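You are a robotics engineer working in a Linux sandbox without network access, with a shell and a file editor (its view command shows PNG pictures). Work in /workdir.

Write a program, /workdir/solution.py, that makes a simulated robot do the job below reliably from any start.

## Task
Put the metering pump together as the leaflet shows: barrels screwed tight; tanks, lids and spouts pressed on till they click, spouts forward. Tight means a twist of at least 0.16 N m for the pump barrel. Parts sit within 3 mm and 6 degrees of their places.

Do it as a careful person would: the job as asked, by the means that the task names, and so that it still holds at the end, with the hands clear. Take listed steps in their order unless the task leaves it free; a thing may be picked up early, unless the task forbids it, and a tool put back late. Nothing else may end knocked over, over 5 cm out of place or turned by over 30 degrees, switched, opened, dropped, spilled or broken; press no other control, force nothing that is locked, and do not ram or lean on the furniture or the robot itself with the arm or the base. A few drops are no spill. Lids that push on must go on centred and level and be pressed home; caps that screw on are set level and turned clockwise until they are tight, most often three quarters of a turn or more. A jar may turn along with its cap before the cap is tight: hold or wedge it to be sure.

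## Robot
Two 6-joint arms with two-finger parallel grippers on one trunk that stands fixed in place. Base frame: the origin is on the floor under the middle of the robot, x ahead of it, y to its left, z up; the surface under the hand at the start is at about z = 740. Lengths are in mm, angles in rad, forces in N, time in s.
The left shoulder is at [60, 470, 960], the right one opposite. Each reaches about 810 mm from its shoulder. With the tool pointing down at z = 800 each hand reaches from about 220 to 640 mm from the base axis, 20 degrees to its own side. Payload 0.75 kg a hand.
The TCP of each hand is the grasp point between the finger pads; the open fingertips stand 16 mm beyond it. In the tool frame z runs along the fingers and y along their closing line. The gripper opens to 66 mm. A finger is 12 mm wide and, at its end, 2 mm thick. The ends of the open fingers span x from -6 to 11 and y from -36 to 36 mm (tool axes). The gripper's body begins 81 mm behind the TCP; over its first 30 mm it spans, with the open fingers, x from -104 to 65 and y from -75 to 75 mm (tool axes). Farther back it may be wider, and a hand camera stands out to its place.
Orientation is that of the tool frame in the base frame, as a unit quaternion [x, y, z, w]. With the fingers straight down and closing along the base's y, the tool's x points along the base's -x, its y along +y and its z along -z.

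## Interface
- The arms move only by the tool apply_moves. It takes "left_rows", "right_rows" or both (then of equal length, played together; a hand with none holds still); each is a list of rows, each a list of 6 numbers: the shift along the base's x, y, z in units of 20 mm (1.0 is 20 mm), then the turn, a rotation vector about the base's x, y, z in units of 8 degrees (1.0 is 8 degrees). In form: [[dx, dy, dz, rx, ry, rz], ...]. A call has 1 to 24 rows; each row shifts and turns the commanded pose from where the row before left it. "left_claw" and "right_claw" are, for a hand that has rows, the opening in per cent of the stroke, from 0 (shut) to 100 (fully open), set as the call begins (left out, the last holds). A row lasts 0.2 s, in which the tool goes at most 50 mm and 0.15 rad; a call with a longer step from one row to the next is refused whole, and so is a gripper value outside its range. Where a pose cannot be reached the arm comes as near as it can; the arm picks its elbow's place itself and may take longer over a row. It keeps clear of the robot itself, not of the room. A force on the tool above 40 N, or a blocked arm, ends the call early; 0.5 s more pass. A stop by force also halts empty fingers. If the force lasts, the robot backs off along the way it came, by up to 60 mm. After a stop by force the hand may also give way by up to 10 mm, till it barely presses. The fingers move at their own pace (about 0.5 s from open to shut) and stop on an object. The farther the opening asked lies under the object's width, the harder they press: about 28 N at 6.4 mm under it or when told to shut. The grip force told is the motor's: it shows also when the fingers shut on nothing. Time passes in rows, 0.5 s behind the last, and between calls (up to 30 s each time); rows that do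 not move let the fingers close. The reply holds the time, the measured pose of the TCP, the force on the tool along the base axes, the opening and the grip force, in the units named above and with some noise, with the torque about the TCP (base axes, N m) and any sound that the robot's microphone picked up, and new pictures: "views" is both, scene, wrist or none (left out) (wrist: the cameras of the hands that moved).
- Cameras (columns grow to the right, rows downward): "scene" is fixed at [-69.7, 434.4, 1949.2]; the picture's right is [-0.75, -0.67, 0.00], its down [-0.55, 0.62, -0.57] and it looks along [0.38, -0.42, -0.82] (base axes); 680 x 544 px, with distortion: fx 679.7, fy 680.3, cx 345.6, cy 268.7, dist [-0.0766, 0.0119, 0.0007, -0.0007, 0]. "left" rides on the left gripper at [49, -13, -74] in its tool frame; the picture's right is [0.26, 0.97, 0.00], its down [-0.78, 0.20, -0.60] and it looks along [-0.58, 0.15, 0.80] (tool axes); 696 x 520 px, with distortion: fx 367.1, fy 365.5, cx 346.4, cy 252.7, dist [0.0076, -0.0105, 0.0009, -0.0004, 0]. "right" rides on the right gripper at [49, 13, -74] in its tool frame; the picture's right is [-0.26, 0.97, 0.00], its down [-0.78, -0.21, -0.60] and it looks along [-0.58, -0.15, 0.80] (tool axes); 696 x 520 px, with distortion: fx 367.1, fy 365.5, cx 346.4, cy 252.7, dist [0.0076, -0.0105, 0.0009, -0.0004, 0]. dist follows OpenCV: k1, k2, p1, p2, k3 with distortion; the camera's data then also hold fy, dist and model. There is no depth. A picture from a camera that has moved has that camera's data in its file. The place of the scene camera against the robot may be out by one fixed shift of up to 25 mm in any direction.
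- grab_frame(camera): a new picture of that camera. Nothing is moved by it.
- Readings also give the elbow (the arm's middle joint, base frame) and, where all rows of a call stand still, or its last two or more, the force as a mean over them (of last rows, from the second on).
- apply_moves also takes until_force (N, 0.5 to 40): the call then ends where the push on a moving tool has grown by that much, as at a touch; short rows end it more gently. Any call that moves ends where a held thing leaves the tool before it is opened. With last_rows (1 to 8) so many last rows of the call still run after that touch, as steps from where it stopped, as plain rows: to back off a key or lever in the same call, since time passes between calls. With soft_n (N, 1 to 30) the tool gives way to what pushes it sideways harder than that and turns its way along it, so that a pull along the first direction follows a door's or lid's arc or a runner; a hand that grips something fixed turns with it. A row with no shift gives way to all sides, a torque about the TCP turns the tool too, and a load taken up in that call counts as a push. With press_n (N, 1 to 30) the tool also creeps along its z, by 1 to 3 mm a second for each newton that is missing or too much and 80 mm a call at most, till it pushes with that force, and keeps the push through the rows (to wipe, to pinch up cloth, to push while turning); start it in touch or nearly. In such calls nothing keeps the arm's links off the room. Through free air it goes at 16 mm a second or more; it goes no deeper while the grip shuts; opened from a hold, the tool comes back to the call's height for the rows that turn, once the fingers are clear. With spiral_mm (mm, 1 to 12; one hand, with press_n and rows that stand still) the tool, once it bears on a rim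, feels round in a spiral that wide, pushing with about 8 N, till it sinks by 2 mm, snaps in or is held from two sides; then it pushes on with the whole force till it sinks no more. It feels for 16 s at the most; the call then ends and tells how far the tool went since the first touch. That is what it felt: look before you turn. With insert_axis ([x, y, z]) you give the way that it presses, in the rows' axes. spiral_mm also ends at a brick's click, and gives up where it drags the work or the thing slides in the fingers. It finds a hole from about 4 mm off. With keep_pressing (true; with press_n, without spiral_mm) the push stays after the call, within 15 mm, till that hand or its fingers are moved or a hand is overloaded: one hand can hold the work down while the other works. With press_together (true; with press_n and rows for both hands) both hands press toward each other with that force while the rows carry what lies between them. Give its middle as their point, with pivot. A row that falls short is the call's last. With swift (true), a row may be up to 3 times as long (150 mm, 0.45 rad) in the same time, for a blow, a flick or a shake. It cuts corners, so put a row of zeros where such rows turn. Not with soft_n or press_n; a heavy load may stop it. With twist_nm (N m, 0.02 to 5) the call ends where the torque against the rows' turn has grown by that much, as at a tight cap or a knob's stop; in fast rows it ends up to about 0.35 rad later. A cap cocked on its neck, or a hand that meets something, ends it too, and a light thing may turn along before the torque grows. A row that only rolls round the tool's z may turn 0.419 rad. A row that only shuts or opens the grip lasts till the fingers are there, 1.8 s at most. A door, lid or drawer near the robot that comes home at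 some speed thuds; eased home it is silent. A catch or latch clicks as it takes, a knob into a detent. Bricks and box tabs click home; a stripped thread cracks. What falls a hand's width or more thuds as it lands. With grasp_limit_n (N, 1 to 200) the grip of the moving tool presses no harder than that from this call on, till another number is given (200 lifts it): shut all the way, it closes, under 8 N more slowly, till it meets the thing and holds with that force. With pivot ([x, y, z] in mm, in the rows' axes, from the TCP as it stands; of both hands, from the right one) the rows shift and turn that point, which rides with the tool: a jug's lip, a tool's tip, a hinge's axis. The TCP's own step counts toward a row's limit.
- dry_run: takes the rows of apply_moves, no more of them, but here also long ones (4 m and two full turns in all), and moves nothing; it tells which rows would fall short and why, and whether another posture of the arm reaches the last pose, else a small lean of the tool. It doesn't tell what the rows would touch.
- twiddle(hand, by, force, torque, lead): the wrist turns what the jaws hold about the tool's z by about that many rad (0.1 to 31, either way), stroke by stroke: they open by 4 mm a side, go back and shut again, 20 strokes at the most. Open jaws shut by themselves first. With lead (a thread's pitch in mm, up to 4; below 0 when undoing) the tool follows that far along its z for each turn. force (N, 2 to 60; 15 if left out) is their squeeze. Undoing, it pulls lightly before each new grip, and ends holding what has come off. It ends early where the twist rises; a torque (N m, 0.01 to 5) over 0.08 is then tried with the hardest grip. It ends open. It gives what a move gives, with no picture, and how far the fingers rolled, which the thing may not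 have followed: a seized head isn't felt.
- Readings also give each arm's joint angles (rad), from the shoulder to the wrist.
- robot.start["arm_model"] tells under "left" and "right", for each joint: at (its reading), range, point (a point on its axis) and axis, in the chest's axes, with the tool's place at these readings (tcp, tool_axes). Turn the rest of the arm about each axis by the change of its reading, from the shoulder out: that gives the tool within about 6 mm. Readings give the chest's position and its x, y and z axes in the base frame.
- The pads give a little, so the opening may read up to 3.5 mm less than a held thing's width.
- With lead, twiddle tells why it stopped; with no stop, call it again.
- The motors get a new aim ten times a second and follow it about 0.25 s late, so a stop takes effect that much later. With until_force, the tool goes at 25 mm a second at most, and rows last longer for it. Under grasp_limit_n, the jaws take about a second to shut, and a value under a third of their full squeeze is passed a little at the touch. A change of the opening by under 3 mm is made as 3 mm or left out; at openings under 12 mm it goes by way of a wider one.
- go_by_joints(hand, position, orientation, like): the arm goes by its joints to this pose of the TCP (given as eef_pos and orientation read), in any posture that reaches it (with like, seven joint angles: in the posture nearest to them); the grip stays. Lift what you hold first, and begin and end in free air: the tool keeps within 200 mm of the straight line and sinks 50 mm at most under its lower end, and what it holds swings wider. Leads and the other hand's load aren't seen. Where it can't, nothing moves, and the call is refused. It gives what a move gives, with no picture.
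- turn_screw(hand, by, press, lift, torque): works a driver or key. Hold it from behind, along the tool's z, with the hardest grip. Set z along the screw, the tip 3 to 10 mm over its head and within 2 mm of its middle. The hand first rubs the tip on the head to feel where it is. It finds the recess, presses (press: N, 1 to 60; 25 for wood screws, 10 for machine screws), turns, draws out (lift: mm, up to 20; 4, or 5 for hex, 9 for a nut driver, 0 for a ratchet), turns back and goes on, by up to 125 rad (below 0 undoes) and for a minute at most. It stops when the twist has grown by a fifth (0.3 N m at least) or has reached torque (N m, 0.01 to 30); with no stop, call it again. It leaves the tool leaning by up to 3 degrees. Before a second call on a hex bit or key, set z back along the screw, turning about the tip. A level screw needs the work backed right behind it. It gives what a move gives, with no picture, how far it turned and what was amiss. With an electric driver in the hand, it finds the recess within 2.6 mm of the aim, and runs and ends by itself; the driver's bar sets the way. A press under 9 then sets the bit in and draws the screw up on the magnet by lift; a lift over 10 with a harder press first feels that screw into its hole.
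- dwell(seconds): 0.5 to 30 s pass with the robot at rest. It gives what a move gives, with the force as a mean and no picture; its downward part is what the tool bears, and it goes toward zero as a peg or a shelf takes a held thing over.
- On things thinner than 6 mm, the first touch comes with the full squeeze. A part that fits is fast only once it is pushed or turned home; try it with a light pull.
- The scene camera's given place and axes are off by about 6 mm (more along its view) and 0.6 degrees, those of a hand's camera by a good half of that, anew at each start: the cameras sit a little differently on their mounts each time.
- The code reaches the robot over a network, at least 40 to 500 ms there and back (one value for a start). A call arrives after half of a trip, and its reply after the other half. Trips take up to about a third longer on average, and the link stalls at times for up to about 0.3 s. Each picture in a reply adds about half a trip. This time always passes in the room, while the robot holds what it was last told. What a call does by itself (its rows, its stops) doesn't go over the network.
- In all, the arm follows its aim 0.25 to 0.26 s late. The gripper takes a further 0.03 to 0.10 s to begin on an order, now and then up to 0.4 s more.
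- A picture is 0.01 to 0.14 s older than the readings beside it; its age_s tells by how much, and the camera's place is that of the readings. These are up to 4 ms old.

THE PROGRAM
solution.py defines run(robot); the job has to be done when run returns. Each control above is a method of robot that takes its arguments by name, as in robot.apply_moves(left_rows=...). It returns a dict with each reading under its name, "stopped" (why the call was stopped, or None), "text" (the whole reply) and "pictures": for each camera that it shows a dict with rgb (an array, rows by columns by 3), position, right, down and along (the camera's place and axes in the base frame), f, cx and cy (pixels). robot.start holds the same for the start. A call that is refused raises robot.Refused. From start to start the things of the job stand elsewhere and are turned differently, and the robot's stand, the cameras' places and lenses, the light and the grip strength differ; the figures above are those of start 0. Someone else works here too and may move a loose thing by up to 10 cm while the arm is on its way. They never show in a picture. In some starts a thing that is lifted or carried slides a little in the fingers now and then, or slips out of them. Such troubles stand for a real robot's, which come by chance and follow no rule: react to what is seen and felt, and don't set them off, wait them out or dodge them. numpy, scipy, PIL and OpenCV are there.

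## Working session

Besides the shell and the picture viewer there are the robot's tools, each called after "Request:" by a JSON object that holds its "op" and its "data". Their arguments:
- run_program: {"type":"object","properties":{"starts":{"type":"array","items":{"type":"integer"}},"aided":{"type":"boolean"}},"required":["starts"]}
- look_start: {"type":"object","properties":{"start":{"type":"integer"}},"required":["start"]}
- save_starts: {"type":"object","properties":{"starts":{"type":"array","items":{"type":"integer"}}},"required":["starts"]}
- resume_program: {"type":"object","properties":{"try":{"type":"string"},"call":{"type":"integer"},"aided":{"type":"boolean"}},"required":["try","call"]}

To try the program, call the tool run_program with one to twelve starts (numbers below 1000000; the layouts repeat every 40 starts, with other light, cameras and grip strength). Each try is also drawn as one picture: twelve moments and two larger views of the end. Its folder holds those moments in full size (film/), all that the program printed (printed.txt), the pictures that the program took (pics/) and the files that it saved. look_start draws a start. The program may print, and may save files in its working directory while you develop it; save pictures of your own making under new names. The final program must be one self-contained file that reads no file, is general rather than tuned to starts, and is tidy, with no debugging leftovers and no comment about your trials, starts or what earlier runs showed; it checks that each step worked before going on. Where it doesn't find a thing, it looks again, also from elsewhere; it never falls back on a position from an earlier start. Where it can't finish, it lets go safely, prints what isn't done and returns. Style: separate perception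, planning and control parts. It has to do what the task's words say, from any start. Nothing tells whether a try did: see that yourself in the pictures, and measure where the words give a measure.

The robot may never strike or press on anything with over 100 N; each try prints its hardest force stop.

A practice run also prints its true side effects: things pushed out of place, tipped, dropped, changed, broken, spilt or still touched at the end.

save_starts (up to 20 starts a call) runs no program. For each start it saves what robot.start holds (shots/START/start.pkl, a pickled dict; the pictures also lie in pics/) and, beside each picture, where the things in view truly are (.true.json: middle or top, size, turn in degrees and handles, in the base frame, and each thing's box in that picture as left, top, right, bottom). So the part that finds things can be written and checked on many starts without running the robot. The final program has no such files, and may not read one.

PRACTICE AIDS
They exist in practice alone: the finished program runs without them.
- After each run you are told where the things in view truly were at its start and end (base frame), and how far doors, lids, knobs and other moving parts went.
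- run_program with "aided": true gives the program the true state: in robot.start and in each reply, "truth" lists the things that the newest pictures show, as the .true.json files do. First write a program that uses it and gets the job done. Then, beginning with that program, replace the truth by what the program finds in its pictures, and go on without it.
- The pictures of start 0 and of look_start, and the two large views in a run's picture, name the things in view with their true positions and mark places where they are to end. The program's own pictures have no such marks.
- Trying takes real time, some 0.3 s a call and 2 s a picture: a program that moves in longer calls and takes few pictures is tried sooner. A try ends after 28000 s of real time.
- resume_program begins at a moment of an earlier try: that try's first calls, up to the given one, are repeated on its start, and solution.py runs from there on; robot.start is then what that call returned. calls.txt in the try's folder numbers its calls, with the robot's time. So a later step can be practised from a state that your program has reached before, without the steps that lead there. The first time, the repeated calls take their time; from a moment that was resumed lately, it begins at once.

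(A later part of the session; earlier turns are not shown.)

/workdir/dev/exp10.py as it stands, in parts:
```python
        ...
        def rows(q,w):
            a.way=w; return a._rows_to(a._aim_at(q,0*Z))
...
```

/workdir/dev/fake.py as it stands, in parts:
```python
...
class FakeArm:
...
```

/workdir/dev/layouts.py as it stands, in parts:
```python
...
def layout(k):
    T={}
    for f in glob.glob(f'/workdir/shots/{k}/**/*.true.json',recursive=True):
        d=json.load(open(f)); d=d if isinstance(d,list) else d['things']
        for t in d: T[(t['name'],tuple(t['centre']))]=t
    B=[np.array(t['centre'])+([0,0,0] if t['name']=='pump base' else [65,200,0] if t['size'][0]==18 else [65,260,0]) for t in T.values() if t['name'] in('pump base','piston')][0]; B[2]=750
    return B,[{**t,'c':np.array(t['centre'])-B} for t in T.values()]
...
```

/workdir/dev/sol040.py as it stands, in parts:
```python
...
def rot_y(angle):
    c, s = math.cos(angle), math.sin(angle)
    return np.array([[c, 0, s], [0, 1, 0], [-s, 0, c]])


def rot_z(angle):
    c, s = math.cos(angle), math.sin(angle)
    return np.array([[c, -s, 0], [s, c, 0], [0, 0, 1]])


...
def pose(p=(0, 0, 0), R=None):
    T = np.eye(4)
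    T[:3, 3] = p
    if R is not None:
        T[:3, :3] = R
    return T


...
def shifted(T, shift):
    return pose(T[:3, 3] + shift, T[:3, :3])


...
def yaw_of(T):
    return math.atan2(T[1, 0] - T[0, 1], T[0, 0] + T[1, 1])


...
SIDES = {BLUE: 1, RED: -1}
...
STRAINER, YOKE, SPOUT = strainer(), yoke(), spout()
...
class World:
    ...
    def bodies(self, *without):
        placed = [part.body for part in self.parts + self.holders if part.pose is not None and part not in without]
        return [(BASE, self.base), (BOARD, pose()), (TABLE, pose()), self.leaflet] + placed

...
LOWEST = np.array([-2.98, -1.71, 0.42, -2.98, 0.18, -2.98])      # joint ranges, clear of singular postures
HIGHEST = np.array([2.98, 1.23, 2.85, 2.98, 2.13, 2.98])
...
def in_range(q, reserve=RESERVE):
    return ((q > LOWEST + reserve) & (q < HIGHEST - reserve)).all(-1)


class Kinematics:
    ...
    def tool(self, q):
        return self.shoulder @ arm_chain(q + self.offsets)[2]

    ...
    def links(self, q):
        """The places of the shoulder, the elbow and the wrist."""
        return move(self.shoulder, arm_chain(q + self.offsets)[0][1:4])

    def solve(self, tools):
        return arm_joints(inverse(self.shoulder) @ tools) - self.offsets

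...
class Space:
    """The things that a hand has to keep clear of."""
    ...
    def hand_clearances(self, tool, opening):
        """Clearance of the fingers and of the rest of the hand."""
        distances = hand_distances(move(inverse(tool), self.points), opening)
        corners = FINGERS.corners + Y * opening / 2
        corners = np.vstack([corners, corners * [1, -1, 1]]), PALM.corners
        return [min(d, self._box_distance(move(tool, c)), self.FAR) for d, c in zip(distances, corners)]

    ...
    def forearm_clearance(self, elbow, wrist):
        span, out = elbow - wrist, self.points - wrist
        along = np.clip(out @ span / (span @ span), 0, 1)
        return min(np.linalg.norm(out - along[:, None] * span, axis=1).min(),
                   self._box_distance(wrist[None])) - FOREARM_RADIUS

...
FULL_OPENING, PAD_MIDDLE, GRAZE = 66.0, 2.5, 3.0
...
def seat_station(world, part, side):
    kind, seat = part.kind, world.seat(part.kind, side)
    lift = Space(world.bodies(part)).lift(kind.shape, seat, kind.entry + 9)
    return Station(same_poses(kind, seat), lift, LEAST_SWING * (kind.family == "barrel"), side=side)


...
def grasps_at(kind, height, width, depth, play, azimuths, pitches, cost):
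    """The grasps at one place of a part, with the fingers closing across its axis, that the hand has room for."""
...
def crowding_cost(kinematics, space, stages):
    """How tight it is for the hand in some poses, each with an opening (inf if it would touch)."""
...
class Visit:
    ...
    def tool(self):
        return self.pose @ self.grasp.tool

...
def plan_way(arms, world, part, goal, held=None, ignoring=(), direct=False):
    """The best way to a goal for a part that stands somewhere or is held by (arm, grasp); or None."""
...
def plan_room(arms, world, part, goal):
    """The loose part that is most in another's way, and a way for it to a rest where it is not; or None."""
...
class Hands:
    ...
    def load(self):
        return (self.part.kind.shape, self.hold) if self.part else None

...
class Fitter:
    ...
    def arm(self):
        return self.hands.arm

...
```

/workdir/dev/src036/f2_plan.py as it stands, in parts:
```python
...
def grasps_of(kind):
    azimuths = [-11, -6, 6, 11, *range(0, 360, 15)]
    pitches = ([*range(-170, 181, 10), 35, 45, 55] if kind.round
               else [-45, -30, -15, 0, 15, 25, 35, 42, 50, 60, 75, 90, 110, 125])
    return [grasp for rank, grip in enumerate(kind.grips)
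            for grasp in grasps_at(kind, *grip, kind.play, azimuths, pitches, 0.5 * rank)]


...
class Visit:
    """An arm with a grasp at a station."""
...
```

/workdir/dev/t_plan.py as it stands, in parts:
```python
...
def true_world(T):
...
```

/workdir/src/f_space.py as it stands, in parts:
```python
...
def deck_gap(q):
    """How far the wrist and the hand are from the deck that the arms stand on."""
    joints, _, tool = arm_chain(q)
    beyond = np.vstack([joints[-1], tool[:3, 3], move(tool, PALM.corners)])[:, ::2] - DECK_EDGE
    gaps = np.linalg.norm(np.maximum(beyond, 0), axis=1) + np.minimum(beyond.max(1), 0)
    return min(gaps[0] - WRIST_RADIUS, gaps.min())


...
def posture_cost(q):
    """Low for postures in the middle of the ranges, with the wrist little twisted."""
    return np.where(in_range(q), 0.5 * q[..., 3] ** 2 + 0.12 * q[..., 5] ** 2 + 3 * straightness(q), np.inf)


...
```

```bash
cd /workdir && python - <<'E'
import json,glob,os,numpy as np
fs=sorted(glob.glob('runs/040_start168/pics/*_left.json')+glob.glob('runs/040_start168/pics/*_right.json'),key=lambda f:int(os.path.basename(f).split('_')[0]))
L=[]
for f in fs:
    d=json.load(open(f)); L.append((int(os.path.basename(f).split('_')[0]),os.path.basename(f).split('_')[1][0],np.array(d['position']),np.array(d['along'])))
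# grip moments: next picture is ~22-26 mm straight above
for a,b in zip(L,L[1:]):
    d=b[2]-a[2]
    if b[0]-a[0]==2 and np.linalg.norm(d[:2])<7 and 17<d[2]<70 and a[0]>560: print(a[0],a[1],np.round(a[2]),np.round(a[3],2))
E
grep -n "STRAINER *=" -A6 src/b2_kit.py
```

```text
588 l [487. 177. 890.] [ 0.68 -0.23 -0.7 ]
618 r [ 604. -425.  849.] [ 0.61  0.35 -0.71]
647 l [384. -51. 783.] [ 0.98  0.18 -0.02]
678 l [396.  -6. 782.] [ 0.76  0.65 -0.02]
703 l [396.  -7. 783.] [ 0.76  0.65 -0.02]
729 l [398.  -6. 782.] [ 0.76  0.66 -0.02]
770 l [398. -11. 782.] [ 0.76  0.65 -0.02]
797 l [398.  -8. 784.] [ 0.76  0.65 -0.03]
825 l [396.  -3. 782.] [ 0.76  0.65 -0.01]
854 l [399.  -8. 783.] [ 0.76  0.65 -0.02]
856 l [397.  -6. 804.] [ 0.76  0.64 -0.01]
923 l [399.  -3. 775.] [0.76 0.64 0.08]
963 l [417.  41. 774.] [0.56 0.82 0.07]
991 l [414.  43. 776.] [0.56 0.83 0.07]
1097 l [439. 105. 861.] [ 0.24  0.06 -0.97]
1123 l [442. 101. 860.] [ 0.24  0.06 -0.97]
1155 l [439. 105. 862.] [ 0.24  0.04 -0.97]
1180 l [441. 102. 859.] [ 0.24  0.06 -0.97]
1207 l [440. 104. 862.] [ 0.23  0.06 -0.97]
1231 l [437. 100. 864.] [ 0.24  0.06 -0.97]
1258 l [440. 103. 865.] [ 0.24  0.06 -0.97]
1282 l [440. 106. 863.] [ 0.24  0.06 -0.97]
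1307 l [442. 103. 863.] [ 0.25  0.06 -0.97]
1336 l [439. 104. 863.] [ 0.24  0.07 -0.97]
1363 l [440. 103. 862.] [ 0.25  0.06 -0.97]
1391 l [438. 104. 864.] [ 0.24  0.06 -0.97]
1420 l [440. 103. 863.] [ 0.24  0.06 -0.97]
1445 l [441. 105. 862.] [ 0.25  0.05 -0.97]
1496 l [439. 102. 862.] [ 0.24  0.05 -0.97]
1523 l [441. 104. 862.] [ 0.24  0.06 -0.97]
1553 l [441. 104. 862.] [ 0.24  0.06 -0.97]
1581 l [439. 105. 862.] [ 0.24  0.06 -0.97]
1607 l [440. 106. 862.] [ 0.24  0.07 -0.97]
1636 l [440. 106. 863.] [ 0.25  0.05 -0.97]
1663 l [440. 106. 862.] [ 0.25  0.05 -0.97]
1688 l [441. 104. 863.] [ 0.24  0.06 -0.97]
1713 l [440. 107. 861.] [ 0.24  0.05 -0.97]
1744 l [439. 105. 861.] [ 0.24  0.05 -0.97]
1791 l [487. 129. 862.] [ 0.26 -0.02 -0.97]
1820 l [438. 104. 862.] [ 0.25  0.05 -0.97]
1847 l [442. 104. 860.] [ 0.25  0.05 -0.97]
1873 l [438. 106. 861.] [ 0.24  0.06 -0.97]
1901 l [437. 103. 860.] [ 0.24  0.07 -0.97]
1930 l [438. 107. 860.] [ 0.24  0.05 -0.97]
1958 l [439. 106. 860.] [ 0.24  0.05 -0.97]
1997 l [441. 102. 861.] [ 0.23  0.06 -0.97]
2025 l [439. 104. 860.] [ 0.25  0.05 -0.97]
2051 l [440. 107. 860.] [ 0.24  0.06 -0.97]
2078 l [442. 106. 861.] [ 0.24  0.05 -0.97]
2104 l [441. 106. 861.] [ 0.24  0.06 -0.97]
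2131 l [440. 107. 860.] [ 0.25  0.06 -0.97]
2156 l [442. 104. 863.] [ 0.25  0.06 -0.97]
2182 l [441. 106. 862.] [ 0.24  0.05 -0.97]
2216 l [612.  55. 933.] [ 0.03 -0.3  -0.95]
2264 l [414.  46. 776.] [0.56 0.83 0.07]
2355 l [467. 132. 819.] [0.33 0.94 0.06]
2399 r [ 552. -363.  857.] [ 0.59  0.72 -0.35]
2449 l [549. 182. 780.] [ 0.55  0.83 -0.12]
2497 r [ 564. -464.  803.] [ 0.14  0.91 -0.4 ]
2536 r [ 503. -327.  854.] [ 0.14  0.92 -0.37]
2587 r [ 470. -358.  877.] [ 0.54  0.63 -0.56]
2637 l [663. 294. 794.] [ 0.74  0.67 -0.11]
2676 l [543. 379. 800.] [ 0.81 -0.56 -0.19]
2681 l [430. -50. 864.] [ 0.96 -0.11 -0.25]
2707 l [578. 165. 783.] [ 0.9   0.43 -0.1 ]
2749 l [569. 195. 826.] [ 0.04 -1.   -0.05]
2752 l [568. 196. 845.] [ 0.03 -1.   -0.05]
```

```bash
cd /workdir && sed -n 1,75p src/i_lookout.py; grep -n "class Kinematics" -A40 src/e_kinematics.py; grep -n "def posture_cost" -B14 -A12 src/*.py | cut -d- -f3- ; grep -n "strainer" -A3 src/b2_kit.py | head -30; cat dev/t_plan*.py 2>/dev/null | head -60; ls dev | tr '\n' ' '; nproc
```

```text
from h_hands import *
# =============================================================================================
# Control: looking around
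# =============================================================================================

TABLE_HEIGHT = 740.0
BASE_VIEWS = ((360, 0, 15), (300, -75, 10), (300, 75, 10), (270, 0, 40), (300, 35, -15), (230, -35, 25),
              (330, 45, 30), (330, -45, 30), (260, 0, 10))      # distance, turn, pitch
SEARCH_ORDER = ("tank", "lid", "barrel", "rack", "piston", "yoke", "spout", "strainer", "peg")
CLEARLY = 0.55      # merit of a find that needs no nearer look


class Lookout:
    """Takes the cameras where they have to be to find the base and the parts."""

    def __init__(self, robot, hands, world):
        self.robot, self.hands, self.world = robot, hands, world
        self.searches = 0

    def survey(self):
        """Finds the base, calibrates both arms on it, and finds the leaflet and the parts."""
        world, views = self.world, []
        self._anchor_world()
        for arm in self.hands.arms:
            views += self._calibrate(arm) + self._scan(arm, 0)
        leaflet = search_leaflet(views)
        trace('  leaflet', round(leaflet.share, 2), leaflet.pose[:3, 3]) #dev
        if leaflet.share > 0.3:
            world.leaflet = LEAFLET, leaflet.pose
        holders = [Part(RACK), Part(PEG), Part(PEG)]
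        for part in sorted(world.parts + holders, key=lambda part: SEARCH_ORDER.index(part.kind.family)):
            if self._find(part, views) and part in holders:
                world.holders.append(part)
        self.find_missing(world.parts)

    def _find(self, part, views):
        """Looks for a part in some views. Where it is not made out well, nearer views are added to them."""
        places = []
        while True:
            find = find_thing(views, part.kind, self.world.bodies(part), part.last is not None)
            part.pose = find.pose
            if part.pose is None:
                return False
            if find.merit > CLEARLY or part.kind.colour == WOOD or len(places) > 2 \
                    or any(np.linalg.norm(part.centre - place) < 25 for place in places):
                return True
            places.append(part.centre)
            views += self._around(part.centre, 0, 240)

    def _overviews(self):
        """Views in the robot's frame that may show the base."""
        pictures, arms = self.robot.start["pictures"], self.hands.arms
        for arm in arms:
            arm.follow(sweep(arm.q, arm.parked))
        for picture in (self.robot.grab_frame(camera="scene")["pictures"]["scene"], *pictures.values()):
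            yield View(picture, camera_pose(picture), Lighting())
        for arm, y in itertools.product(arms, (150, 0)):
            arm.follow(sweep(arm.q, arm.kinematics.solve(pose([330, math.copysign(y, arm.origin[1]), 1020], DOWN))))
            view = arm.look()
            arm.follow(sweep(arm.q, arm.parked))
            yield view

    def _anchor_world(self):
        for view in self._overviews():
            score, base = search_base(view, TABLE_HEIGHT - TABLE_TOP + PLATE_TOP, np.array([480, 0]), 330,
                                      np.radians(np.arange(-180, 180, 6)))
            trace('  overview', round(score, 2), base[:3, 3], yaw_of(base)) #dev
            if score > 0.55:
                for arm in self.hands.arms:
                    arm.kinematics = Kinematics(inverse(base) @ arm.kinematics.shoulder, arm.kinematics.mount)
                return
        raise Trouble("the pump base was not found")

    def _calibrate(self, arm):
        """Shows the base to an arm's camera from several sides; gives the views."""
61:class Kinematics:
62-    """Where an arm's tool and camera truly are for its joint readings, learnt from views of the base.
63-
64-    The world is the pump base's frame, with its origin on the board under the base's middle.
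65-    """
66-
67-    DOUBT = np.r_[0.01, 0.01, 0.01, 0.05, 0.05, 0.05,      # joint offsets
68-                  40, 40, 10, 0.01, 0.01, 0.1,             # the shoulder's pose
69-                  0.7, 0.4, 0.7, 0.006, 0.006, 0.004]      # the camera's mount
70-
71-    def __init__(self, shoulder, mount):
72-        self.given, self.errors, self.sightings = (shoulder, mount), np.zeros(18), []
73-        self.offsets, self.shoulder, self.mount = self._model(self.errors)
74-
75-    def _model(self, errors):
76-        return errors[:6], displaced(self.given[0], errors[6:12]), displaced(pose(), errors[12:]) @ self.given[1]
77-
78-    def tool(self, q):
79-        return self.shoulder @ arm_chain(q + self.offsets)[2]
80-
81-    def camera(self, q):
82-        return self.tool(q) @ self.mount
83-
84-    def links(self, q):
85-        """The places of the shoulder, the elbow and the wrist."""
86-        return move(self.shoulder, arm_chain(q + self.offsets)[0][1:4])
87-
88-    def solve(self, tools):
89-        return arm_joints(inverse(self.shoulder) @ tools) - self.offsets
90-
91-    def learn(self, q, base_from_camera, information):
92-        noise = 4 * np.linalg.inv(information) + np.linalg.inv(spread(0.2, 0.05))
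93-        self.sightings.append((q, base_from_camera, np.linalg.cholesky(np.linalg.inv(noise)).T))
94-        self.errors = self.DOUBT * least_squares(self._misfit, self.errors / self.DOUBT, loss="soft_l1",
95-                                                 f_scale=2.5, max_nfev=8).x
96-        self.offsets, self.shoulder, self.mount = self._model(self.errors)
97-
98-    def _misfit(self, scaled):
99-        offsets, shoulder, mount = self._model(scaled * self.DOUBT)
100-        return np.concatenate([scaled] + [
101-            weight @ difference(shoulder @ arm_chain(q + offsets)[2] @ mount @ base, pose())
                heapq.heappush(queue, (2 * len(way) + 100 * strain - shift[2] - min(gap, 25), near, way + [q]))
    return None


def hand_attitudes(azimuths, pitches):
    """Tool axes that lean from straight down by each pitch toward each azimuth."""
    return np.array([rot_z(azimuth) @ rot_y(-pitch) @ DOWN for azimuth in azimuths for pitch in pitches])


def straightness(q):
    """0 for a well bent elbow and wrist, and 1 for each of them that is straight."""
    return ramp(q[..., 2], 0.85, 0.4) ** 2 + ramp(q[..., 4], 0.7, 0.2) ** 2


src/f_space.py:183:def posture_cost(q):
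    """Low for postures in the middle of the ranges, with the wrist little twisted."""
    return np.where(in_range(q), 0.5 * q[..., 3] ** 2 + 0.12 * q[..., 5] ** 2 + 3 * straightness(q), np.inf)


def viewpoint(kinematics, space, target, distance, opening, load=None, turn=0.0, pitch=0.0):
    """A clear posture from which the camera sees a target beside the fingers; or None.

    The hand is as nearly as it can be turned and pitched as asked against the arm's plane.
    """
    out = target - kinematics.shoulder[:3, 3]
    turns, pitches = np.radians(np.arange(-120, 121, 15)), np.radians(np.arange(-30, 61, 7.5))
    tools = np.tile(pose(), (len(turns) * len(pitches), 1, 1))
80:def strainer():
81-    shape = Shape(stack([(0, 13, 5.8, BRASS), (13, 29.4, 5.8, GREY), (29.4, 32.6, 5.8, BRASS)]))
82:    return Kind("strainer", "strainer", BRASS, shape, [(27, 12, 8), (24, 12, 12), (22, 12, 15.5)], PLATE_TOP, 10.7,
83-                rescues=[(16, 12), (6, 12), (27, 12)])
84-
85-
--
102:STRAINER, YOKE, SPOUT = strainer(), yoke(), spout()
103-THREAD_PITCH = 1.5
104-CLICKING = ("tank", "lid", "spout")            # these have a catch
105:RESTING = ("strainer", "piston", "yoke")       # these have neither a thread nor a catch
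106-RACK = Kind("rack", "rack", WOOD, Shape(boxes=[((-22.3, -115, 0), (22.3, 115, 12), WOOD)]), ups=(Z,), round=False)
107-PEG = Kind("peg", "peg", WOOD, Shape(stack([(0, 12, 3.9, WOOD)])), ups=(Z,))
108-LEAFLET_STEPS = [
from fake import *
def true_world(T):
    W=World()
    for t in T:
        k=kind_of(t)
        if not k: continue
        P=true_pose(t); free=[p for p in W.parts if p.kind is k and p.pose is None]
        if free and not any(p.pose is not None and np.linalg.norm(p.pose[:3,3]-P[:3,3])<5 for p in W.parts): free[0].pose=P
    W.holders+=[Part(RACK,pose([-66,-290,0])),Part(PEG,pose([-51,300,0])),Part(PEG,pose([-51,370,0]))]
    leaf=[t for t in T if 'leaflet' in t['name']]
    if leaf: R=rot_z(np.radians(leaf[0]['yaw']+90)); W.leaflet=(LEAFLET,pose(leaf[0]['c']*[1,1,0]-R[:,0]*52-10*Z,R@rot_y(LEAFLET_LEAN)))
    else: W.leaflet=(LEAFLET,pose([max([262]+[p.centre[0]+75 for p in W.parts if p.pose is not None and abs(p.centre[1])<260]),0,-10],rot_y(LEAFLET_LEAN)))
    return W
if __name__=='__main__':
  for k in map(int,sys.argv[1:]):
    B,T=layout(k); arms=[FakeArm(h,B) for h in('left','right')]; W=true_world(T); print('==',k,B[:2].astype(int),end=' ')
    while steps:=W.open_steps():
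        step=sorted(steps[0],key=lambda t:t[1]*(1 if t[0] is SPOUT or B[1]>=0 else -1)); kind,side=step[0]; t0=time.time(); txt=''
        P=[p for p in W.parts if p.kind is kind and not p.mounted]; K=[p for p in P if p.pose is not None]
        if not K: p=P[0]; txt='?'
        for n in range(6*bool(K)):
            seat=seat_station(W,K[0],side); legs=[(p,plan_way(arms,W,p,seat)) for p in K]; legs=[l for l in legs if l[1]]
            if not legs and (r:=plan_room(arms,W,K[0],seat)): legs=[r]; txt+=f'[{r[0].kind.name}->{r[1].visits[1].pose[:2,3].astype(int)}]'
            if not legs: p=K[0]; txt+=f'FAIL{p.pose[:3,3].astype(int)}'; break
            p,leg=min(legs,key=lambda l:l[1].cost); a,b=leg.visits[:2]; G=a.grasp.tool; arm=a.arm; kin=arm.kinematics
            txt+=f"{arm.hand[0]}{np.degrees(np.arctan2(-G[2,0],-G[2,2])):.0f}"+(f'a{np.degrees(np.arctan2(G[0,1]*-1,G[1,1])):.0f}' if kind is SPOUT else '')+(f'={leg.cost:.0f}' if leg.cost>5 else '')
            sp=Space(W.bodies()); q=kin.solve(a.grasp.standoff(a.tool))
            if route(kin,sp,arm.parked,q,a.grasp.opening) is None: txt+='!in'
            p.pose=None; sp=Space(W.bodies())
            if route(kin,sp,kin.solve(shifted(a.tool,Z*a.station.lift)),kin.solve(shifted(b.tool,Z*b.station.lift)),a.grasp.width,(kind.shape,inverse(G))) is None: txt+='!carry'
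            p.pose=b.pose; sp=Space(W.bodies())
            if route(kin,sp,kin.solve(a.grasp.standoff(b.tool)),arm.parked,a.grasp.opening) is None: txt+='!out'
            if b.station is seat: break
            txt+='>'
        p.pose=W.seat(kind,side); p.side=side
        print(f"{kind.family[:2]}{'+' if side>0 else '-'}{txt}"+(f"({time.time()-t0:.0f}s)" if time.time()-t0>6 else ''),end=' ',flush=True)
    print()
from t_plan import *
for k,name,side in ((4,'blue barrel',1),(6,'strainer',-1),(8,'blue barrel',1),(8,'strainer',1),(13,'red barrel',-1),(14,'blue barrel',1)):
    B,T=layout(k); arms=[FakeArm(h,B) for h in('left','right')]; W=true_world(T); kind=KINDS[name]
    p=max([p for p in W.parts if p.kind is kind],key=lambda p:tilt_of(p.pose)); sp=Space(W.bodies(p)); print('==',k,name,p.centre,'leaflet',W.leaflet[1][:2,3])
    def show(tag,st):
        tr=Transfer(arms,kind,sp); tr._add([st]); out=[]
        for h,(arm,g) in enumerate(tr.holds):
            if np.isfinite(tr.best[0][h]):
                while np.isfinite(tr.best[0][h]) and not tr._confirm(0,h): pass
                if g.tool[2,3]>0 or 1: out.append(f"{arm.hand[0]}{np.degrees(np.arctan2(-g.tool[2,0],-g.tool[2,2])):.0f}{'' if np.isfinite(tr.best[0][h]) else 'x'}")
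        print('  ',tag,' '.join(sorted(set(out))))
    show('start',Station(same_poses(kind,p.pose),25)); show('seat',seat_station(W,sp,kind,side))
__pycache__ an1.py an10.py an11.py an12.py an13.py an14.py an15.py an16.py an2.py an3.py an4.py an5.py an6.py an7.py an8.py arm1.py ba0.py base1.py base2.py base3.py build.py cal.py calls.py crop1.py crop2.py crop3.py dims.py ed.py exp1.py exp10.py exp11.py exp12.py exp13.py exp14.py exp2.py exp3.py exp4.py exp5.py exp6.py exp7.py exp8.py exp9.py fake.py fingfit.py fitset.py harness.py harvest.py hull1.py kin0.py layouts.py mont.py parts1.py parts2.py parts3.py parts4.py parts5.py pic.py pics.py plot.py rec.py replay.py resume.txt servo.py sol027.py sol029.py sol030.py sol031.py sol034.py sol037.py sol040.py src027 src029 src030 src031 src031pre src036 st.py t_110.py t_126.py t_129.py t_129b.py t_base.py t_drop.py t_drop2.py t_drops.py t_esc.py t_esc2.py t_fallen.py t_find.py t_fing.py t_held.py t_held2.py t_hold.py t_p3.py t_plan.py t_plan2.py t_pops.py t_post.py t_survey.py t_tank.py t_tight.py util.py views1.py vis.py 2
```

```bash
cd /workdir && cat dev/fake.py; cat > dev/t_168.py <<'E'
from t_plan import *
B,T=layout(168); arms=[FakeArm(h,B) for h in('left','right')]; W=true_world(T); print(B)
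for p in W.parts:
    if p.kind.family=='barrel': p.side=SIDES[p.kind.colour]; p.pose=W.seat(p.kind,p.side)
S=[p for p in W.parts if p.kind is STRAINER]; print([s.pose[:3,3] for s in S])
def desc(way): return way and (round(way.cost,2),[(v.arm.hand,round(math.degrees(math.atan2(-v.grasp.tool[2,0],-v.grasp.tool[2,2]))),v.grasp.pads[2],v.pose[:3,3].astype(int).tolist(),round(math.degrees(yaw_of(v.pose)))) for v in way.visits])
S[0].pose=pose([-117,160,0]); S[1].pose=pose([-117,32,0])
rng=np.random.default_rng(0)
for side in (1,-1):
  for p in S:
    seat=seat_station(W,p,side); t0=time.time(); way=plan_way(arms,W,p,seat); print(side,p.pose[:3,3],desc(way),round(time.time()-t0,1))
    if not way: continue
    v=way.visits[0]; old=p.pose; p.pose=None; v.arm.tool=shifted(v.tool,Z*25)
    for i in range(4):
        g=replace(v.grasp,tool=v.grasp.tool@pose(rng.normal(0,1,3)*[1,0,1],rot_y(rng.normal(0,0.02))),graze=GRAZE)
        print('    held',desc(plan_way(arms,W,p,seat,(v.arm,g))))
    p.pose=old
E
cd dev && python t_168.py
```

```text
"dev: layouts from truth for offline planning"
from rec import *
from layouts import layout
from g_control import *
KINDS={k.name:k for s in LEAFLET_STEPS for k in s}
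def kind_of(t):
    n,s=t['name'],t.get('size',[0])[0]
    return KINDS.get({'pump barrel':'blue barrel' if s>35 else 'red barrel','tank lid':'blue lid' if s>50 else 'red lid','piston':'blue piston' if s>15 else 'red piston'}.get(n,n))
def true_pose(t):
    k=kind_of(t); c=np.array(t['c'],float); yaw=np.radians(t['yaw']); tilt=np.radians(t['tilt'])
    if k is SPOUT and tilt<0.3: R=rot_z(yaw+np.pi/2); return pose(np.r_[c[:2],t['foot_top_z'][0]-750]+R[:,0]*21,R)
    if k is YOKE and tilt<0.3: return pose(np.r_[c[:2],t['foot_top_z'][0]-750],rot_z(yaw+np.pi/2))
    if tilt<0.05: return pose(np.r_[c[:2],t['foot_top_z'][0]-750])
    R=rot_z(0)@rot_y(tilt); return pose(c-R[:,2]*t['size'][2]/2,R)
RACKS=Shape(boxes=[((-87,-405,0),(-43,-175,12),WOOD)])
class FakeArm:
    def __init__(s,h,B): s.hand=h; s.failed=[]; s.kinematics=Kinematics(pose(np.array([60,470 if h=='left' else -470,960.])-B),pose()); o=rot_z(0.3 if h=='left' else -0.3); s.parked=arm_joints(pose(o@[330,0,130],o@DOWN))
[585. -50. 750.]
[array([   1., -191.,    0.]), array([  72., -352.,    0.])]
1 [-117.  160.    0.] None 1.1
1 [-117.   32.    0.] None 0.9
-1 [-117.  160.    0.] (np.float64(1.69), [('right', 40, np.float64(8.0), [-117, 160, 0], 45), ('right', 40, np.float64(8.0), [52, -45, 30], 60)]) 0.0
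    held (np.float64(1.18), [('right', 40, np.float64(8.0), [-117, 159, 25], 45), ('right', 40, np.float64(8.0), [52, -45, 30], 60)])
    held (np.float64(1.13), [('right', 39, np.float64(8.0), [-117, 159, 25], 45), ('right', 39, np.float64(8.0), [52, -45, 30], 60)])
    held (np.float64(1.04), [('right', 40, np.float64(8.0), [-117, 159, 24], 45), ('right', 40, np.float64(8.0), [52, -45, 30], 60)])
    held (np.float64(0.85), [('right', 41, np.float64(8.0), [-118, 158, 22], 45), ('right', 41, np.float64(8.0), [52, -45, 30], 60)])
-1 [-117.   32.    0.] (np.float64(1.76), [('right', 35, np.float64(8.0), [-117, 32, 0], 0), ('right', 35, np.float64(8.0), [52, -45, 30], 60)]) 0.1
    held (np.float64(1.53), [('right', 34, np.float64(8.0), [-116, 32, 25], 15), ('right', 34, np.float64(8.0), [52, -45, 30], 60)])
    held (np.float64(1.24), [('right', 35, np.float64(8.0), [-116, 32, 24], 15), ('right', 35, np.float64(8.0), [52, -45, 30], 60)])
    held (np.float64(1.05), [('right', 36, np.float64(8.0), [-116, 32, 24], 15), ('right', 36, np.float64(8.0), [52, -45, 30], 60)])
    held (np.float64(1.13), [('right', 35, np.float64(8.0), [-116, 32, 23], 15), ('right', 35, np.float64(8.0), [52, -45, 30], 60)])
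```

```bash
cd /workdir && grep -n "def in_range" -A4 src/*.py; grep -n "RESERVE" src/*.py; grep -n "def line" -A22 src/f_space.py; grep -n "def route" -A32 src/f_space.py; grep -n "def arm_joints" -A28 src/e_kinematics.py; sed -n '/def glide/,/^    def look/p' src/g_control.py; for r in runs/0[23][0-9]_start{8,48,88,128}; do [ -f $r/log.txt ] && echo $r && grep -E "===== strainer|TROUBLE" $r/log.txt | cut -c1-250 | head -8; done
```

```text
src/e_kinematics.py:57:def in_range(q, reserve=RESERVE):
src/e_kinematics.py-58-    return ((q > LOWEST + reserve) & (q < HIGHEST - reserve)).all(-1)
src/e_kinematics.py-59-
src/e_kinematics.py-60-
src/e_kinematics.py-61-class Kinematics:
src/e_kinematics.py:9:RESERVE = np.array([0.08, 0.015, 0.1, 0.08, 0.08, 0.08])         # what plans leave of them for corrections
src/e_kinematics.py:57:def in_range(q, reserve=RESERVE):
src/j_fitter.py:212:                if not (in_range(q, RESERVE / 2).all() and np.abs(q - last).max() < 0.4):
99:def line(kinematics, start, end, step=8.0):
100-    """Postures along the straight way between two tool poses; None if it leaves the arm's reach."""
101-    change = difference(end, start)
102-    count = int(max(np.linalg.norm(change[:3]), 200 * np.linalg.norm(change[3:])) / step) + 1
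103-    path = kinematics.solve(np.array([displaced(start, change * (k + 1) / count) for k in range(count)]))
104-    return path if in_range(path, -0.04).all() and np.abs(np.diff(path, axis=0)).max(initial=0) < 0.5 else None
105-
106-
107-def sweep(start, end, step=35.0):
108-    """Postures between two postures, about a step (mm) apart at the hand."""
109-    count = int(np.linalg.norm((end - start) * [600, 600, 450, 220, 220, 200]) / step) + 1
110-    return np.linspace(start, end, count + 1)[1:]
111-
112-
113-def route(kinematics, space, start, end, opening, load=None):
114-    """Postures to sweep through for a clear way from start to end, over all loose parts if it can be; or None."""
115-
116-    def gap(q, floor=-np.inf):
117-        return space.clearance(kinematics, q, opening, load, floor)
118-
119-    def clear(first, last, margin, floor=-np.inf):
120-        return all(gap(q, floor) > margin for q in sweep(first, last, 15.0)[:-1])
121-
113:def route(kinematics, space, start, end, opening, load=None):
114-    """Postures to sweep through for a clear way from start to end, over all loose parts if it can be; or None."""
115-
116-    def gap(q, floor=-np.inf):
117-        return space.clearance(kinematics, q, opening, load, floor)
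118-
119-    def clear(first, last, margin, floor=-np.inf):
120-        return all(gap(q, floor) > margin for q in sweep(first, last, 15.0)[:-1])
121-
122-    def exits(q):
123-        """Ways out of a posture, up or back, with what they cost."""
124-        tool, margin, found = kinematics.tool(q), min(gap(q) - 3, 12), [(0, q)]
125-        inward = unit((kinematics.shoulder - tool)[:3, 3] * [1, 1, 0])
126-        ways = (Z, 0), (-tool[:3, 2], 20), (unit(Z + inward / 2), 30), (unit(Z + inward), 40), (inward, 80)
127-        for way, extra in ways:
128-            last = q
129-            for distance in (40, 80, 120, 160, 210):
130-                via = kinematics.solve(shifted(tool, way * distance))
131-                if not (in_range(via) and clear(last, via, margin) and gap(via) > margin):
132-                    break
133-                found.append((distance + extra, via))
134-                last = via
135-        return found
136-
137-    if min(gap(start, HEADROOM), gap(end, HEADROOM)) > 20 and clear(start, end, 20, HEADROOM):
138-        return [end]
139-    ends = exits(start), exits(end)
140-    for margin, floor in ((20, HEADROOM), (20, -np.inf), (11, -np.inf)):
141-        pairs = itertools.product(*([way for way in ways if gap(way[1], floor) > margin] for ways in ends))
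142-        for (out, first), (back, last) in sorted(pairs, key=lambda pair: pair[0][0] + pair[1][0])[:150]:
143-            if clear(first, last, margin, floor):
144-                return [first] * (out > 0) + [last] + [end] * (back > 0)
145-    return None
42:def arm_joints(tools):
43-    """Joint angles for one or many tool poses from the shoulder; nan where out of reach."""
44-    wrist = tools[..., :3, 3] - tools[..., :3, 2] * HAND
45-    azimuth, radius = np.arctan2(wrist[..., 1], wrist[..., 0]), np.hypot(wrist[..., 0], wrist[..., 1])
46-    cosine = ((wrist ** 2).sum(-1) - UPPER_ARM ** 2 - FOREARM ** 2) / (2 * UPPER_ARM * FOREARM)
47-    bend = np.arccos(np.where(cosine < 1, cosine, np.nan))
48-    lean = np.arctan2(radius, wrist[..., 2]) - np.arctan2(FOREARM * np.sin(bend), UPPER_ARM + FOREARM * cosine)
49-    ca, sa, cs, ss = np.cos(azimuth), np.sin(azimuth), np.cos(lean + bend), np.sin(lean + bend)
50-    forearm = np.stack([np.stack(axis, -1) for axis in
51-                        ((ca * cs, sa * cs, -ss), (-sa, ca, 0 * ca), (ca * ss, sa * ss, cs))], -2)
52-    M = forearm @ tools[..., :3, :3]
53-    return np.stack([azimuth, lean - ELBOW_KINK, bend + ELBOW_KINK, np.arctan2(M[..., 1, 2], M[..., 0, 2]),
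54-                     np.arccos(np.clip(M[..., 2, 2], -1, 1)), np.arctan2(M[..., 2, 1], -M[..., 2, 0])], -1)
55-
56-
57-def in_range(q, reserve=RESERVE):
58-    return ((q > LOWEST + reserve) & (q < HIGHEST - reserve)).all(-1)
59-
60-
61-class Kinematics:
62-    """Where an arm's tool and camera truly are for its joint readings, learnt from views of the base.
63-
64-    The world is the pump base's frame, with its origin on the board under the base's middle.
65-    """
66-
67-    DOUBT = np.r_[0.01, 0.01, 0.01, 0.05, 0.05, 0.05,      # joint offsets
68-                  40, 40, 10, 0.01, 0.01, 0.1,             # the shoulder's pose
69-                  0.7, 0.4, 0.7, 0.006, 0.006, 0.004]      # the camera's mount
70-
    def glide(self, tool, step=8.0, **options):
        """Goes straight to a tool pose."""
        start = self.kinematics.tool(self.wanted) if options.get("touching") else self.tool
        path = line(self.kinematics, start, tool, step)
        if path is None:
            raise Trouble(f"a place is out of the {self.hand} arm's reach")
        self.follow(path, **options)

    def rise(self, height):
        """Lifts the TCP straight up, if the arm can. At the end of its reach the hand leans over for that."""
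        tool = self.tool
        across = np.cross(Z, unit((tool - self.kinematics.shoulder)[:3, 3] * [1, 1, 0]))
        for lean in np.radians([0, 4, -4, 8, -8, 14, -14, 22, -22]):
            if (path := line(self.kinematics, tool, displaced(tool, np.r_[Z * height, across * lean]), 5)) is not None:
                self.follow(path)
                break

    def advance(self, shift, **options):
        """Shifts the wanted pose on, whatever the hand may touch."""
        self.glide(shifted(self.kinematics.tool(self.wanted), shift), touching=True, rest=0, **options)

    def settle(self, tool, point, tolerance):
        """Comes down to a tool pose again and again, until a point (in tool axes) is over its place.

        Each joint makes a short run-up, so that its friction acts the same way every time and further on.
        """
        self.way = np.where(self.kinematics.solve(shifted(tool, -3 * Z)) > self.kinematics.solve(tool), 1, -1)
        offset, run_up = 0 * Z, self.way * self.RUN_UP
        for gain in (0.9, 0.7, 0.6, 0.5, 0.4, 0.4, 0.4, 0.4):
            wanted = self.kinematics.solve(shifted(tool, offset))
            if not in_range(wanted, 0):
                break
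            self.wanted, self.way = wanted, -self.way
            rows = self._rows_to(self._aim_at(wanted - run_up, 0 * Z)) + [[0.0] * 6]
            self.way = -self.way
            for share in (1, 0.6, 0.3, 0):
                rows += self._rows_to(self._aim_at(wanted - share * run_up, 0 * Z))
            self._send(rows)
            miss = move(self.tool, point) - move(tool, point)
            trace('    settle', miss, np.degrees(difference(self.tool, tool)[3:])) #dev
            if np.linalg.norm(miss * [1, 1, 0.2]) < tolerance:
                break
            offset = np.clip(offset - gain * np.clip(miss, -4, 4), [-4, -4, -7], [4, 4, 7])
        self.wanted, self.aim = self.q, self._aim_at(self.q, 0 * Z)

    def set_opening(self, opening):
        """Opens the fingers that far, or shuts them on something, and waits till they have done so."""
        for _ in range(3):
            before = self.opening
            self._send([[0.0] * 6] * 2, **{f"{self.hand}_claw": min(100.0, 100 * opening / FULL_OPENING)})
            if abs(self.opening - opening) < 2 or (self.squeeze > 15 and abs(self.opening - before) < 0.5):
                break

    def look(self):
runs/027_start8
[462] ===== strainer 1 6.2 [('right', 10, 12, [71, -351, 0]), ('right', 10, 12, [-117, 0, 0]), ('left', 55, 12, [-117, 0, 0]), ('left', 55, 12, [52, 46, 29])]
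[494] ===== strainer 1 4.1 [('left', 55, 12, [-116, 0, 0]), ('left', 55, 12, [52, 46, 29])]
[578] TROUBLE a place is out of the left arm's reach
[595] ===== strainer 1 5.0 [('left', 55, 12, [-116, -33, 0]), ('left', 55, 12, [51, 45, 29])]
[620] ===== strainer 1 4.8 [('left', 55, 12, [-116, 94, 0]), ('left', 55, 12, [51, 45, 29])]
[701] TROUBLE a place is out of the left arm's reach
[715] ===== strainer 1 6.9 [('left', 55, 12, [-116, 95, 1]), ('left', 55, 12, [51, 45, 30])]
[772] ===== strainer -1 2.2 [('right', 35, 12, [1, -190, 0]), ('right', 35, 12, [51, -44, 29])]
runs/030_start48
[116] TROUBLE the blue barrel slipped out of the fingers
[478] ===== strainer 1 6.2 [('right', 10, 12, [71, -352, 0]), ('right', 10, 12, [-117, 0, 0]), ('left', 55, 12, [-117, 0, 0]), ('left', 55, 12, [52, 45, 30])]
[506] ===== strainer 1 4.1 [('left', 55, 12, [-115, 3, 1]), ('left', 55, 12, [52, 45, 30])]
[532] ===== strainer 1 4.1 [('left', 55, 12, [-116, 96, 0]), ('left', 55, 12, [52, 45, 30])]
[610] ===== strainer -1 2.0 [('right', 35, 12, [0, -191, 0]), ('right', 35, 12, [52, -45, 30])]
[677] TROUBLE a place is out of the left arm's reach
[851] TROUBLE the red lid slipped out of the fingers
[1101] TROUBLE the spout slipped out of the fingers
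runs/032_start48
runs/036_start128
[535] ===== strainer 1 5.7 [('right', 10, 12, [71, -351, 0]), ('right', 10, 12, [-117, 0, 0]), ('left', 55, 12, [-117, 0, 0]), ('left', 55, 12, [50, 47, 29])]
[561] ===== strainer 1 3.6 [('left', 55, 12, [-117, 0, 0]), ('left', 55, 12, [50, 47, 29])]
[656] TROUBLE the strainer has slid in the fingers
[671] ===== strainer 1 4.4 [('left', 55, 12, [-114, -3, 1]), ('left', 55, 12, [50, 45, 30])]
[785] ===== strainer -1 2.1 [('right', 35, 12, [0, -191, 0]), ('right', 35, 12, [50, -44, 30])]
[1113] TROUBLE the red piston did not go home
```

```bash
cd /workdir && cat > dev/t_168b.py <<'E'
from t_plan import *
import f2_plan
B,T=layout(168); W=true_world(T)
for p in W.parts:
    if p.kind.family=='barrel': p.side=SIDES[p.kind.colour]; p.pose=W.seat(p.kind,p.side)
S=[p for p in W.parts if p.kind is STRAINER]; p=S[0]; p.pose=None
arms=[FakeArm(h,B) for h in('left','right')]
seat=seat_station(W,p,1); print('lift',seat.lift); sp=Space(W.bodies()); G=grasps_of(STRAINER); rows=[]
for arm in arms:
    k=arm.kinematics
    for g in G:
        for P in seat.poses:
            v=Visit(arm,g,seat,P); st=v.stages; q=k.solve(np.array([t for t,_ in st]))
            m=np.minimum(q-LOWEST,HIGHEST-q); 
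            if not np.isfinite(m).all() or m.min()<-0.02: continue
            hc=np.array([sp.hand_clearances(t,o) for t,o in st]); fa=min(sp.forearm_clearance(*k.links(x)[1:]) for x in q)
            if hc[:,0].min()>-1 and hc[:,1].min()>2: rows.append((arm.hand,round(math.degrees(math.atan2(-g.tool[2,0],-g.tool[2,2]))),g.pads[2],round(math.degrees(yaw_of(P))),m.min(0).round(2),q[:,2].min().round(2),hc.min(0).round(1),round(fa)))
for r in rows: print(*r)
print(LOWEST,HIGHEST)
E
cd dev && python t_168b.py
```

```text
lift 19.7
left 55 8.0 -60 [2.39 0.   0.18 1.99 0.29 1.75] 0.6 [5.1 3.7] 46
left 50 15.5 -60 [ 2.39 -0.01  0.11  2.27  0.38  2.03] 0.53 [5.4 8.1] 60
left 60 15.5 -60 [2.4  0.06 0.37 1.64 0.25 1.4 ] 0.79 [5.4 3.1] 29
left 55 15.5 -60 [2.4  0.04 0.27 1.98 0.29 1.75] 0.69 [5.2 5.5] 45
[-2.98 -1.71  0.42 -2.98  0.18 -2.98] [2.98 1.23 2.85 2.98 2.13 2.98]
```

```bash
cd /workdir && cat > dev/t_168c.py <<'E'
from t_plan import *
B,T=layout(168); W=true_world(T)
for p in W.parts:
    if p.kind.family=='barrel': p.side=SIDES[p.kind.colour]; p.pose=W.seat(p.kind,p.side)
S=[p for p in W.parts if p.kind is STRAINER]; p=S[0]; p.pose=None
arms=[FakeArm(h,B) for h in('left','right')]
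seat=seat_station(W,p,1); sp=Space(W.bodies()); rows=[]
G=[g for grip in STRAINER.grips for g in grasps_at(STRAINER,*grip,STRAINER.play,[0],[35,40,45,50,52.5,55,57.5,60,65,70,80],0)]
for arm in arms:
    k=arm.kinematics
    for g in G:
        for a in np.arange(-120,121,2.5):
            P=seat.poses[0]@pose(R=rot_z(np.radians(a)))
            v=Visit(arm,g,seat,P); st=v.stages; q=k.solve(np.array([t for t,_ in st]))
            m=np.minimum(q-LOWEST,HIGHEST-q); 
            if not np.isfinite(m).all() or not in_range(q).all(): continue
            hc=np.array([sp.hand_clearances(t,o) for t,o in st]); fa=min(sp.forearm_clearance(*k.links(x)[1:]) for x in q)
            if hc[:,0].min()>1 and hc[:,1].min()>5: rows.append((arm.hand,round(math.degrees(math.atan2(-g.tool[2,0],-g.tool[2,2])),1),g.pads[2],a,m.min(0).round(3),hc.min(0).round(1),round(fa),round(min(deck_gap(x) for x in q)),round(posture_cost(q).max(),1),round(crowding_cost(k,sp,st),1)))
for r in rows: print(*r)
E
cd dev && time python t_168c.py; grep -n "def deck_gap" -A10 ../src/*.py; grep -n "def hand_clearances" -A14 ../src/f_space.py
```

```text
left 50.0 12.0 -55.0 [2.36 0.02 0.16 2.32 0.28 2.14] [1.8 5.6] 60 324 1.5 inf
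left 50.0 15.5 -57.5 [2.38 0.02 0.16 2.3  0.33 2.09] [3.7 8. ] 60 329 1.4 1.6
left 50.0 15.5 -55.0 [2.37 0.04 0.2  2.34 0.29 2.16] [2.2 7.6] 60 324 1.2 1.7
left 52.5 15.5 -60.0 [2.39 0.02 0.2  2.14 0.33 1.9 ] [5.2 6.9] 53 330 1.4 inf
left 52.5 15.5 -57.5 [2.38 0.04 0.24 2.16 0.28 1.95] [4.  6.7] 53 324 1.2 inf
left 52.5 15.5 -55.0 [2.37 0.06 0.28 2.19 0.23 2.01] [2.2 6.3] 53 318 1.4 inf
left 55.0 15.5 -62.5 [2.41 0.02 0.21 1.99 0.35 1.72] [5.2 5.3] 45 331 1.4 inf
left 55.0 15.5 -60.0 [2.4  0.04 0.27 1.99 0.29 1.75] [5.2 5.5] 45 325 1.3 inf
left 55.0 15.5 -57.5 [2.38 0.06 0.31 1.99 0.24 1.78] [3.9 5.4] 45 318 1.6 inf
left 55.0 15.5 -55.0 [2.37 0.08 0.34 2.01 0.18 1.82] [2.2 5.2] 45 311 2.0 inf
../src/f_space.py:42:def deck_gap(q):
../src/f_space.py-43-    """How far the wrist and the hand are from the deck that the arms stand on."""
../src/f_space.py-44-    joints, _, tool = arm_chain(q)
../src/f_space.py-45-    beyond = np.vstack([joints[-1], tool[:3, 3], move(tool, PALM.corners)])[:, ::2] - DECK_EDGE
../src/f_space.py-46-    gaps = np.linalg.norm(np.maximum(beyond, 0), axis=1) + np.minimum(beyond.max(1), 0)
../src/f_space.py-47-    return min(gaps[0] - WRIST_RADIUS, gaps.min())
../src/f_space.py-48-
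../src/f_space.py-49-
../src/f_space.py-50-class Space:
../src/f_space.py-51-    """The things that a hand has to keep clear of."""
../src/f_space.py-52-
65:    def hand_clearances(self, tool, opening):
66-        """Clearance of the fingers and of the rest of the hand."""
67-        distances = hand_distances(move(inverse(tool), self.points), opening)
68-        corners = FINGERS.corners + Y * opening / 2
69-        corners = np.vstack([corners, corners * [1, -1, 1]]), PALM.corners
70-        return [min(d, self._box_distance(move(tool, c)), self.FAR) for d, c in zip(distances, corners)]
71-
72-    def part_clearance(self, shape, T):
73-        local = move(inverse(T), self.points)
74-        local = local[((local - shape.centre) ** 2).sum(1) < (shape.bound + self.FAR) ** 2]
75-        return min(shape.distance(local).min(initial=self.FAR), self._box_distance(move(T, shape.surface[::2])))
76-
77-    def forearm_clearance(self, elbow, wrist):
78-        span, out = elbow - wrist, self.points - wrist
79-        along = np.clip(out @ span / (span @ span), 0, 1)
real	0m2.880s
user	0m3.002s
sys	0m0.056s
```

```bash
cd /workdir/dev && sed 's/sp=Space(W.bodies()); rows/sp=Space(W.bodies(*W.loose_parts())); rows/; s/np.arange(-120,121,2.5)/np.arange(-120,121,7.5)/; s/52.5,55,57.5/55/' t_168c.py > /tmp/c.py && cp /tmp/c.py t_168d.py && python t_168d.py; python - <<'E'
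from t_plan import *
B,T=layout(168); arms=[FakeArm(h,B) for h in('left','right')]; W=true_world(T)
for p in W.parts:
    if p.kind.family=='barrel': p.side=SIDES[p.kind.colour]; p.pose=W.seat(p.kind,p.side)
S=[p for p in W.parts if p.kind is STRAINER]; p=S[0]; p.pose=pose([-117,0,0])
r=plan_room(arms,W,p,seat_station(W,p,1)); print(r and (r[0].kind.name,r[1].cost,[v.pose[:3,3] for v in r[1].visits]))
E
```

```text
left 60.0 8.0 -60.0 [2.4  0.03 0.3  1.65 0.26 1.41] [ 5.3 26. ] 95 315 2.0 0.3
left 65.0 8.0 -60.0 [2.41 0.04 0.37 1.31 0.25 1.07] [ 5.6 20.5] 86 305 2.6 0.3
left 70.0 8.0 -60.0 [2.41 0.03 0.42 1.04 0.27 0.8 ] [ 5.6 16.4] 86 297 2.9 0.8
left 55.0 12.0 -60.0 [2.39 0.03 0.23 1.96 0.29 1.72] [ 5.1 28.8] 109 325 1.4 0.4
left 60.0 12.0 -60.0 [2.4  0.05 0.33 1.61 0.26 1.37] [ 5.2 27.1] 94 313 2.1 0.3
left 65.0 12.0 -60.0 [2.41 0.05 0.4  1.28 0.25 1.04] [ 5.7 22.7] 89 303 2.6 0.3
left 70.0 12.0 -60.0 [2.41 0.04 0.45 1.02 0.28 0.78] [ 6.  17.6] 84 295 2.9 0.6
left 55.0 15.5 -60.0 [2.4  0.04 0.27 1.99 0.29 1.75] [ 5.2 31.2] 109 325 1.3 0.3
left 60.0 15.5 -60.0 [2.4  0.06 0.36 1.64 0.25 1.4 ] [ 5.4 29.2] 94 315 2.0 0.3
left 65.0 15.5 -60.0 [2.41 0.07 0.43 1.31 0.25 1.07] [ 5.6 23.8] 92 305 2.6 0.3
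left 65.0 15.5 -52.5 [2.37 0.11 0.53 1.01 0.1  0.85] [ 2.3 18.8] 77 282 4.3 0.9
left 70.0 15.5 -60.0 [2.42 0.06 0.47 1.04 0.28 0.8 ] [ 5.2 20.4] 83 297 2.9 0.3
left 70.0 15.5 -52.5 [2.37 0.1  0.57 0.7  0.15 0.54] [ 1.4 12.4] 83 273 4.4 inf
('resin tank', np.float64(0.031084864788092862), [array([-42., 203.,   0.]), array([-53., 256.,   0.])])
```

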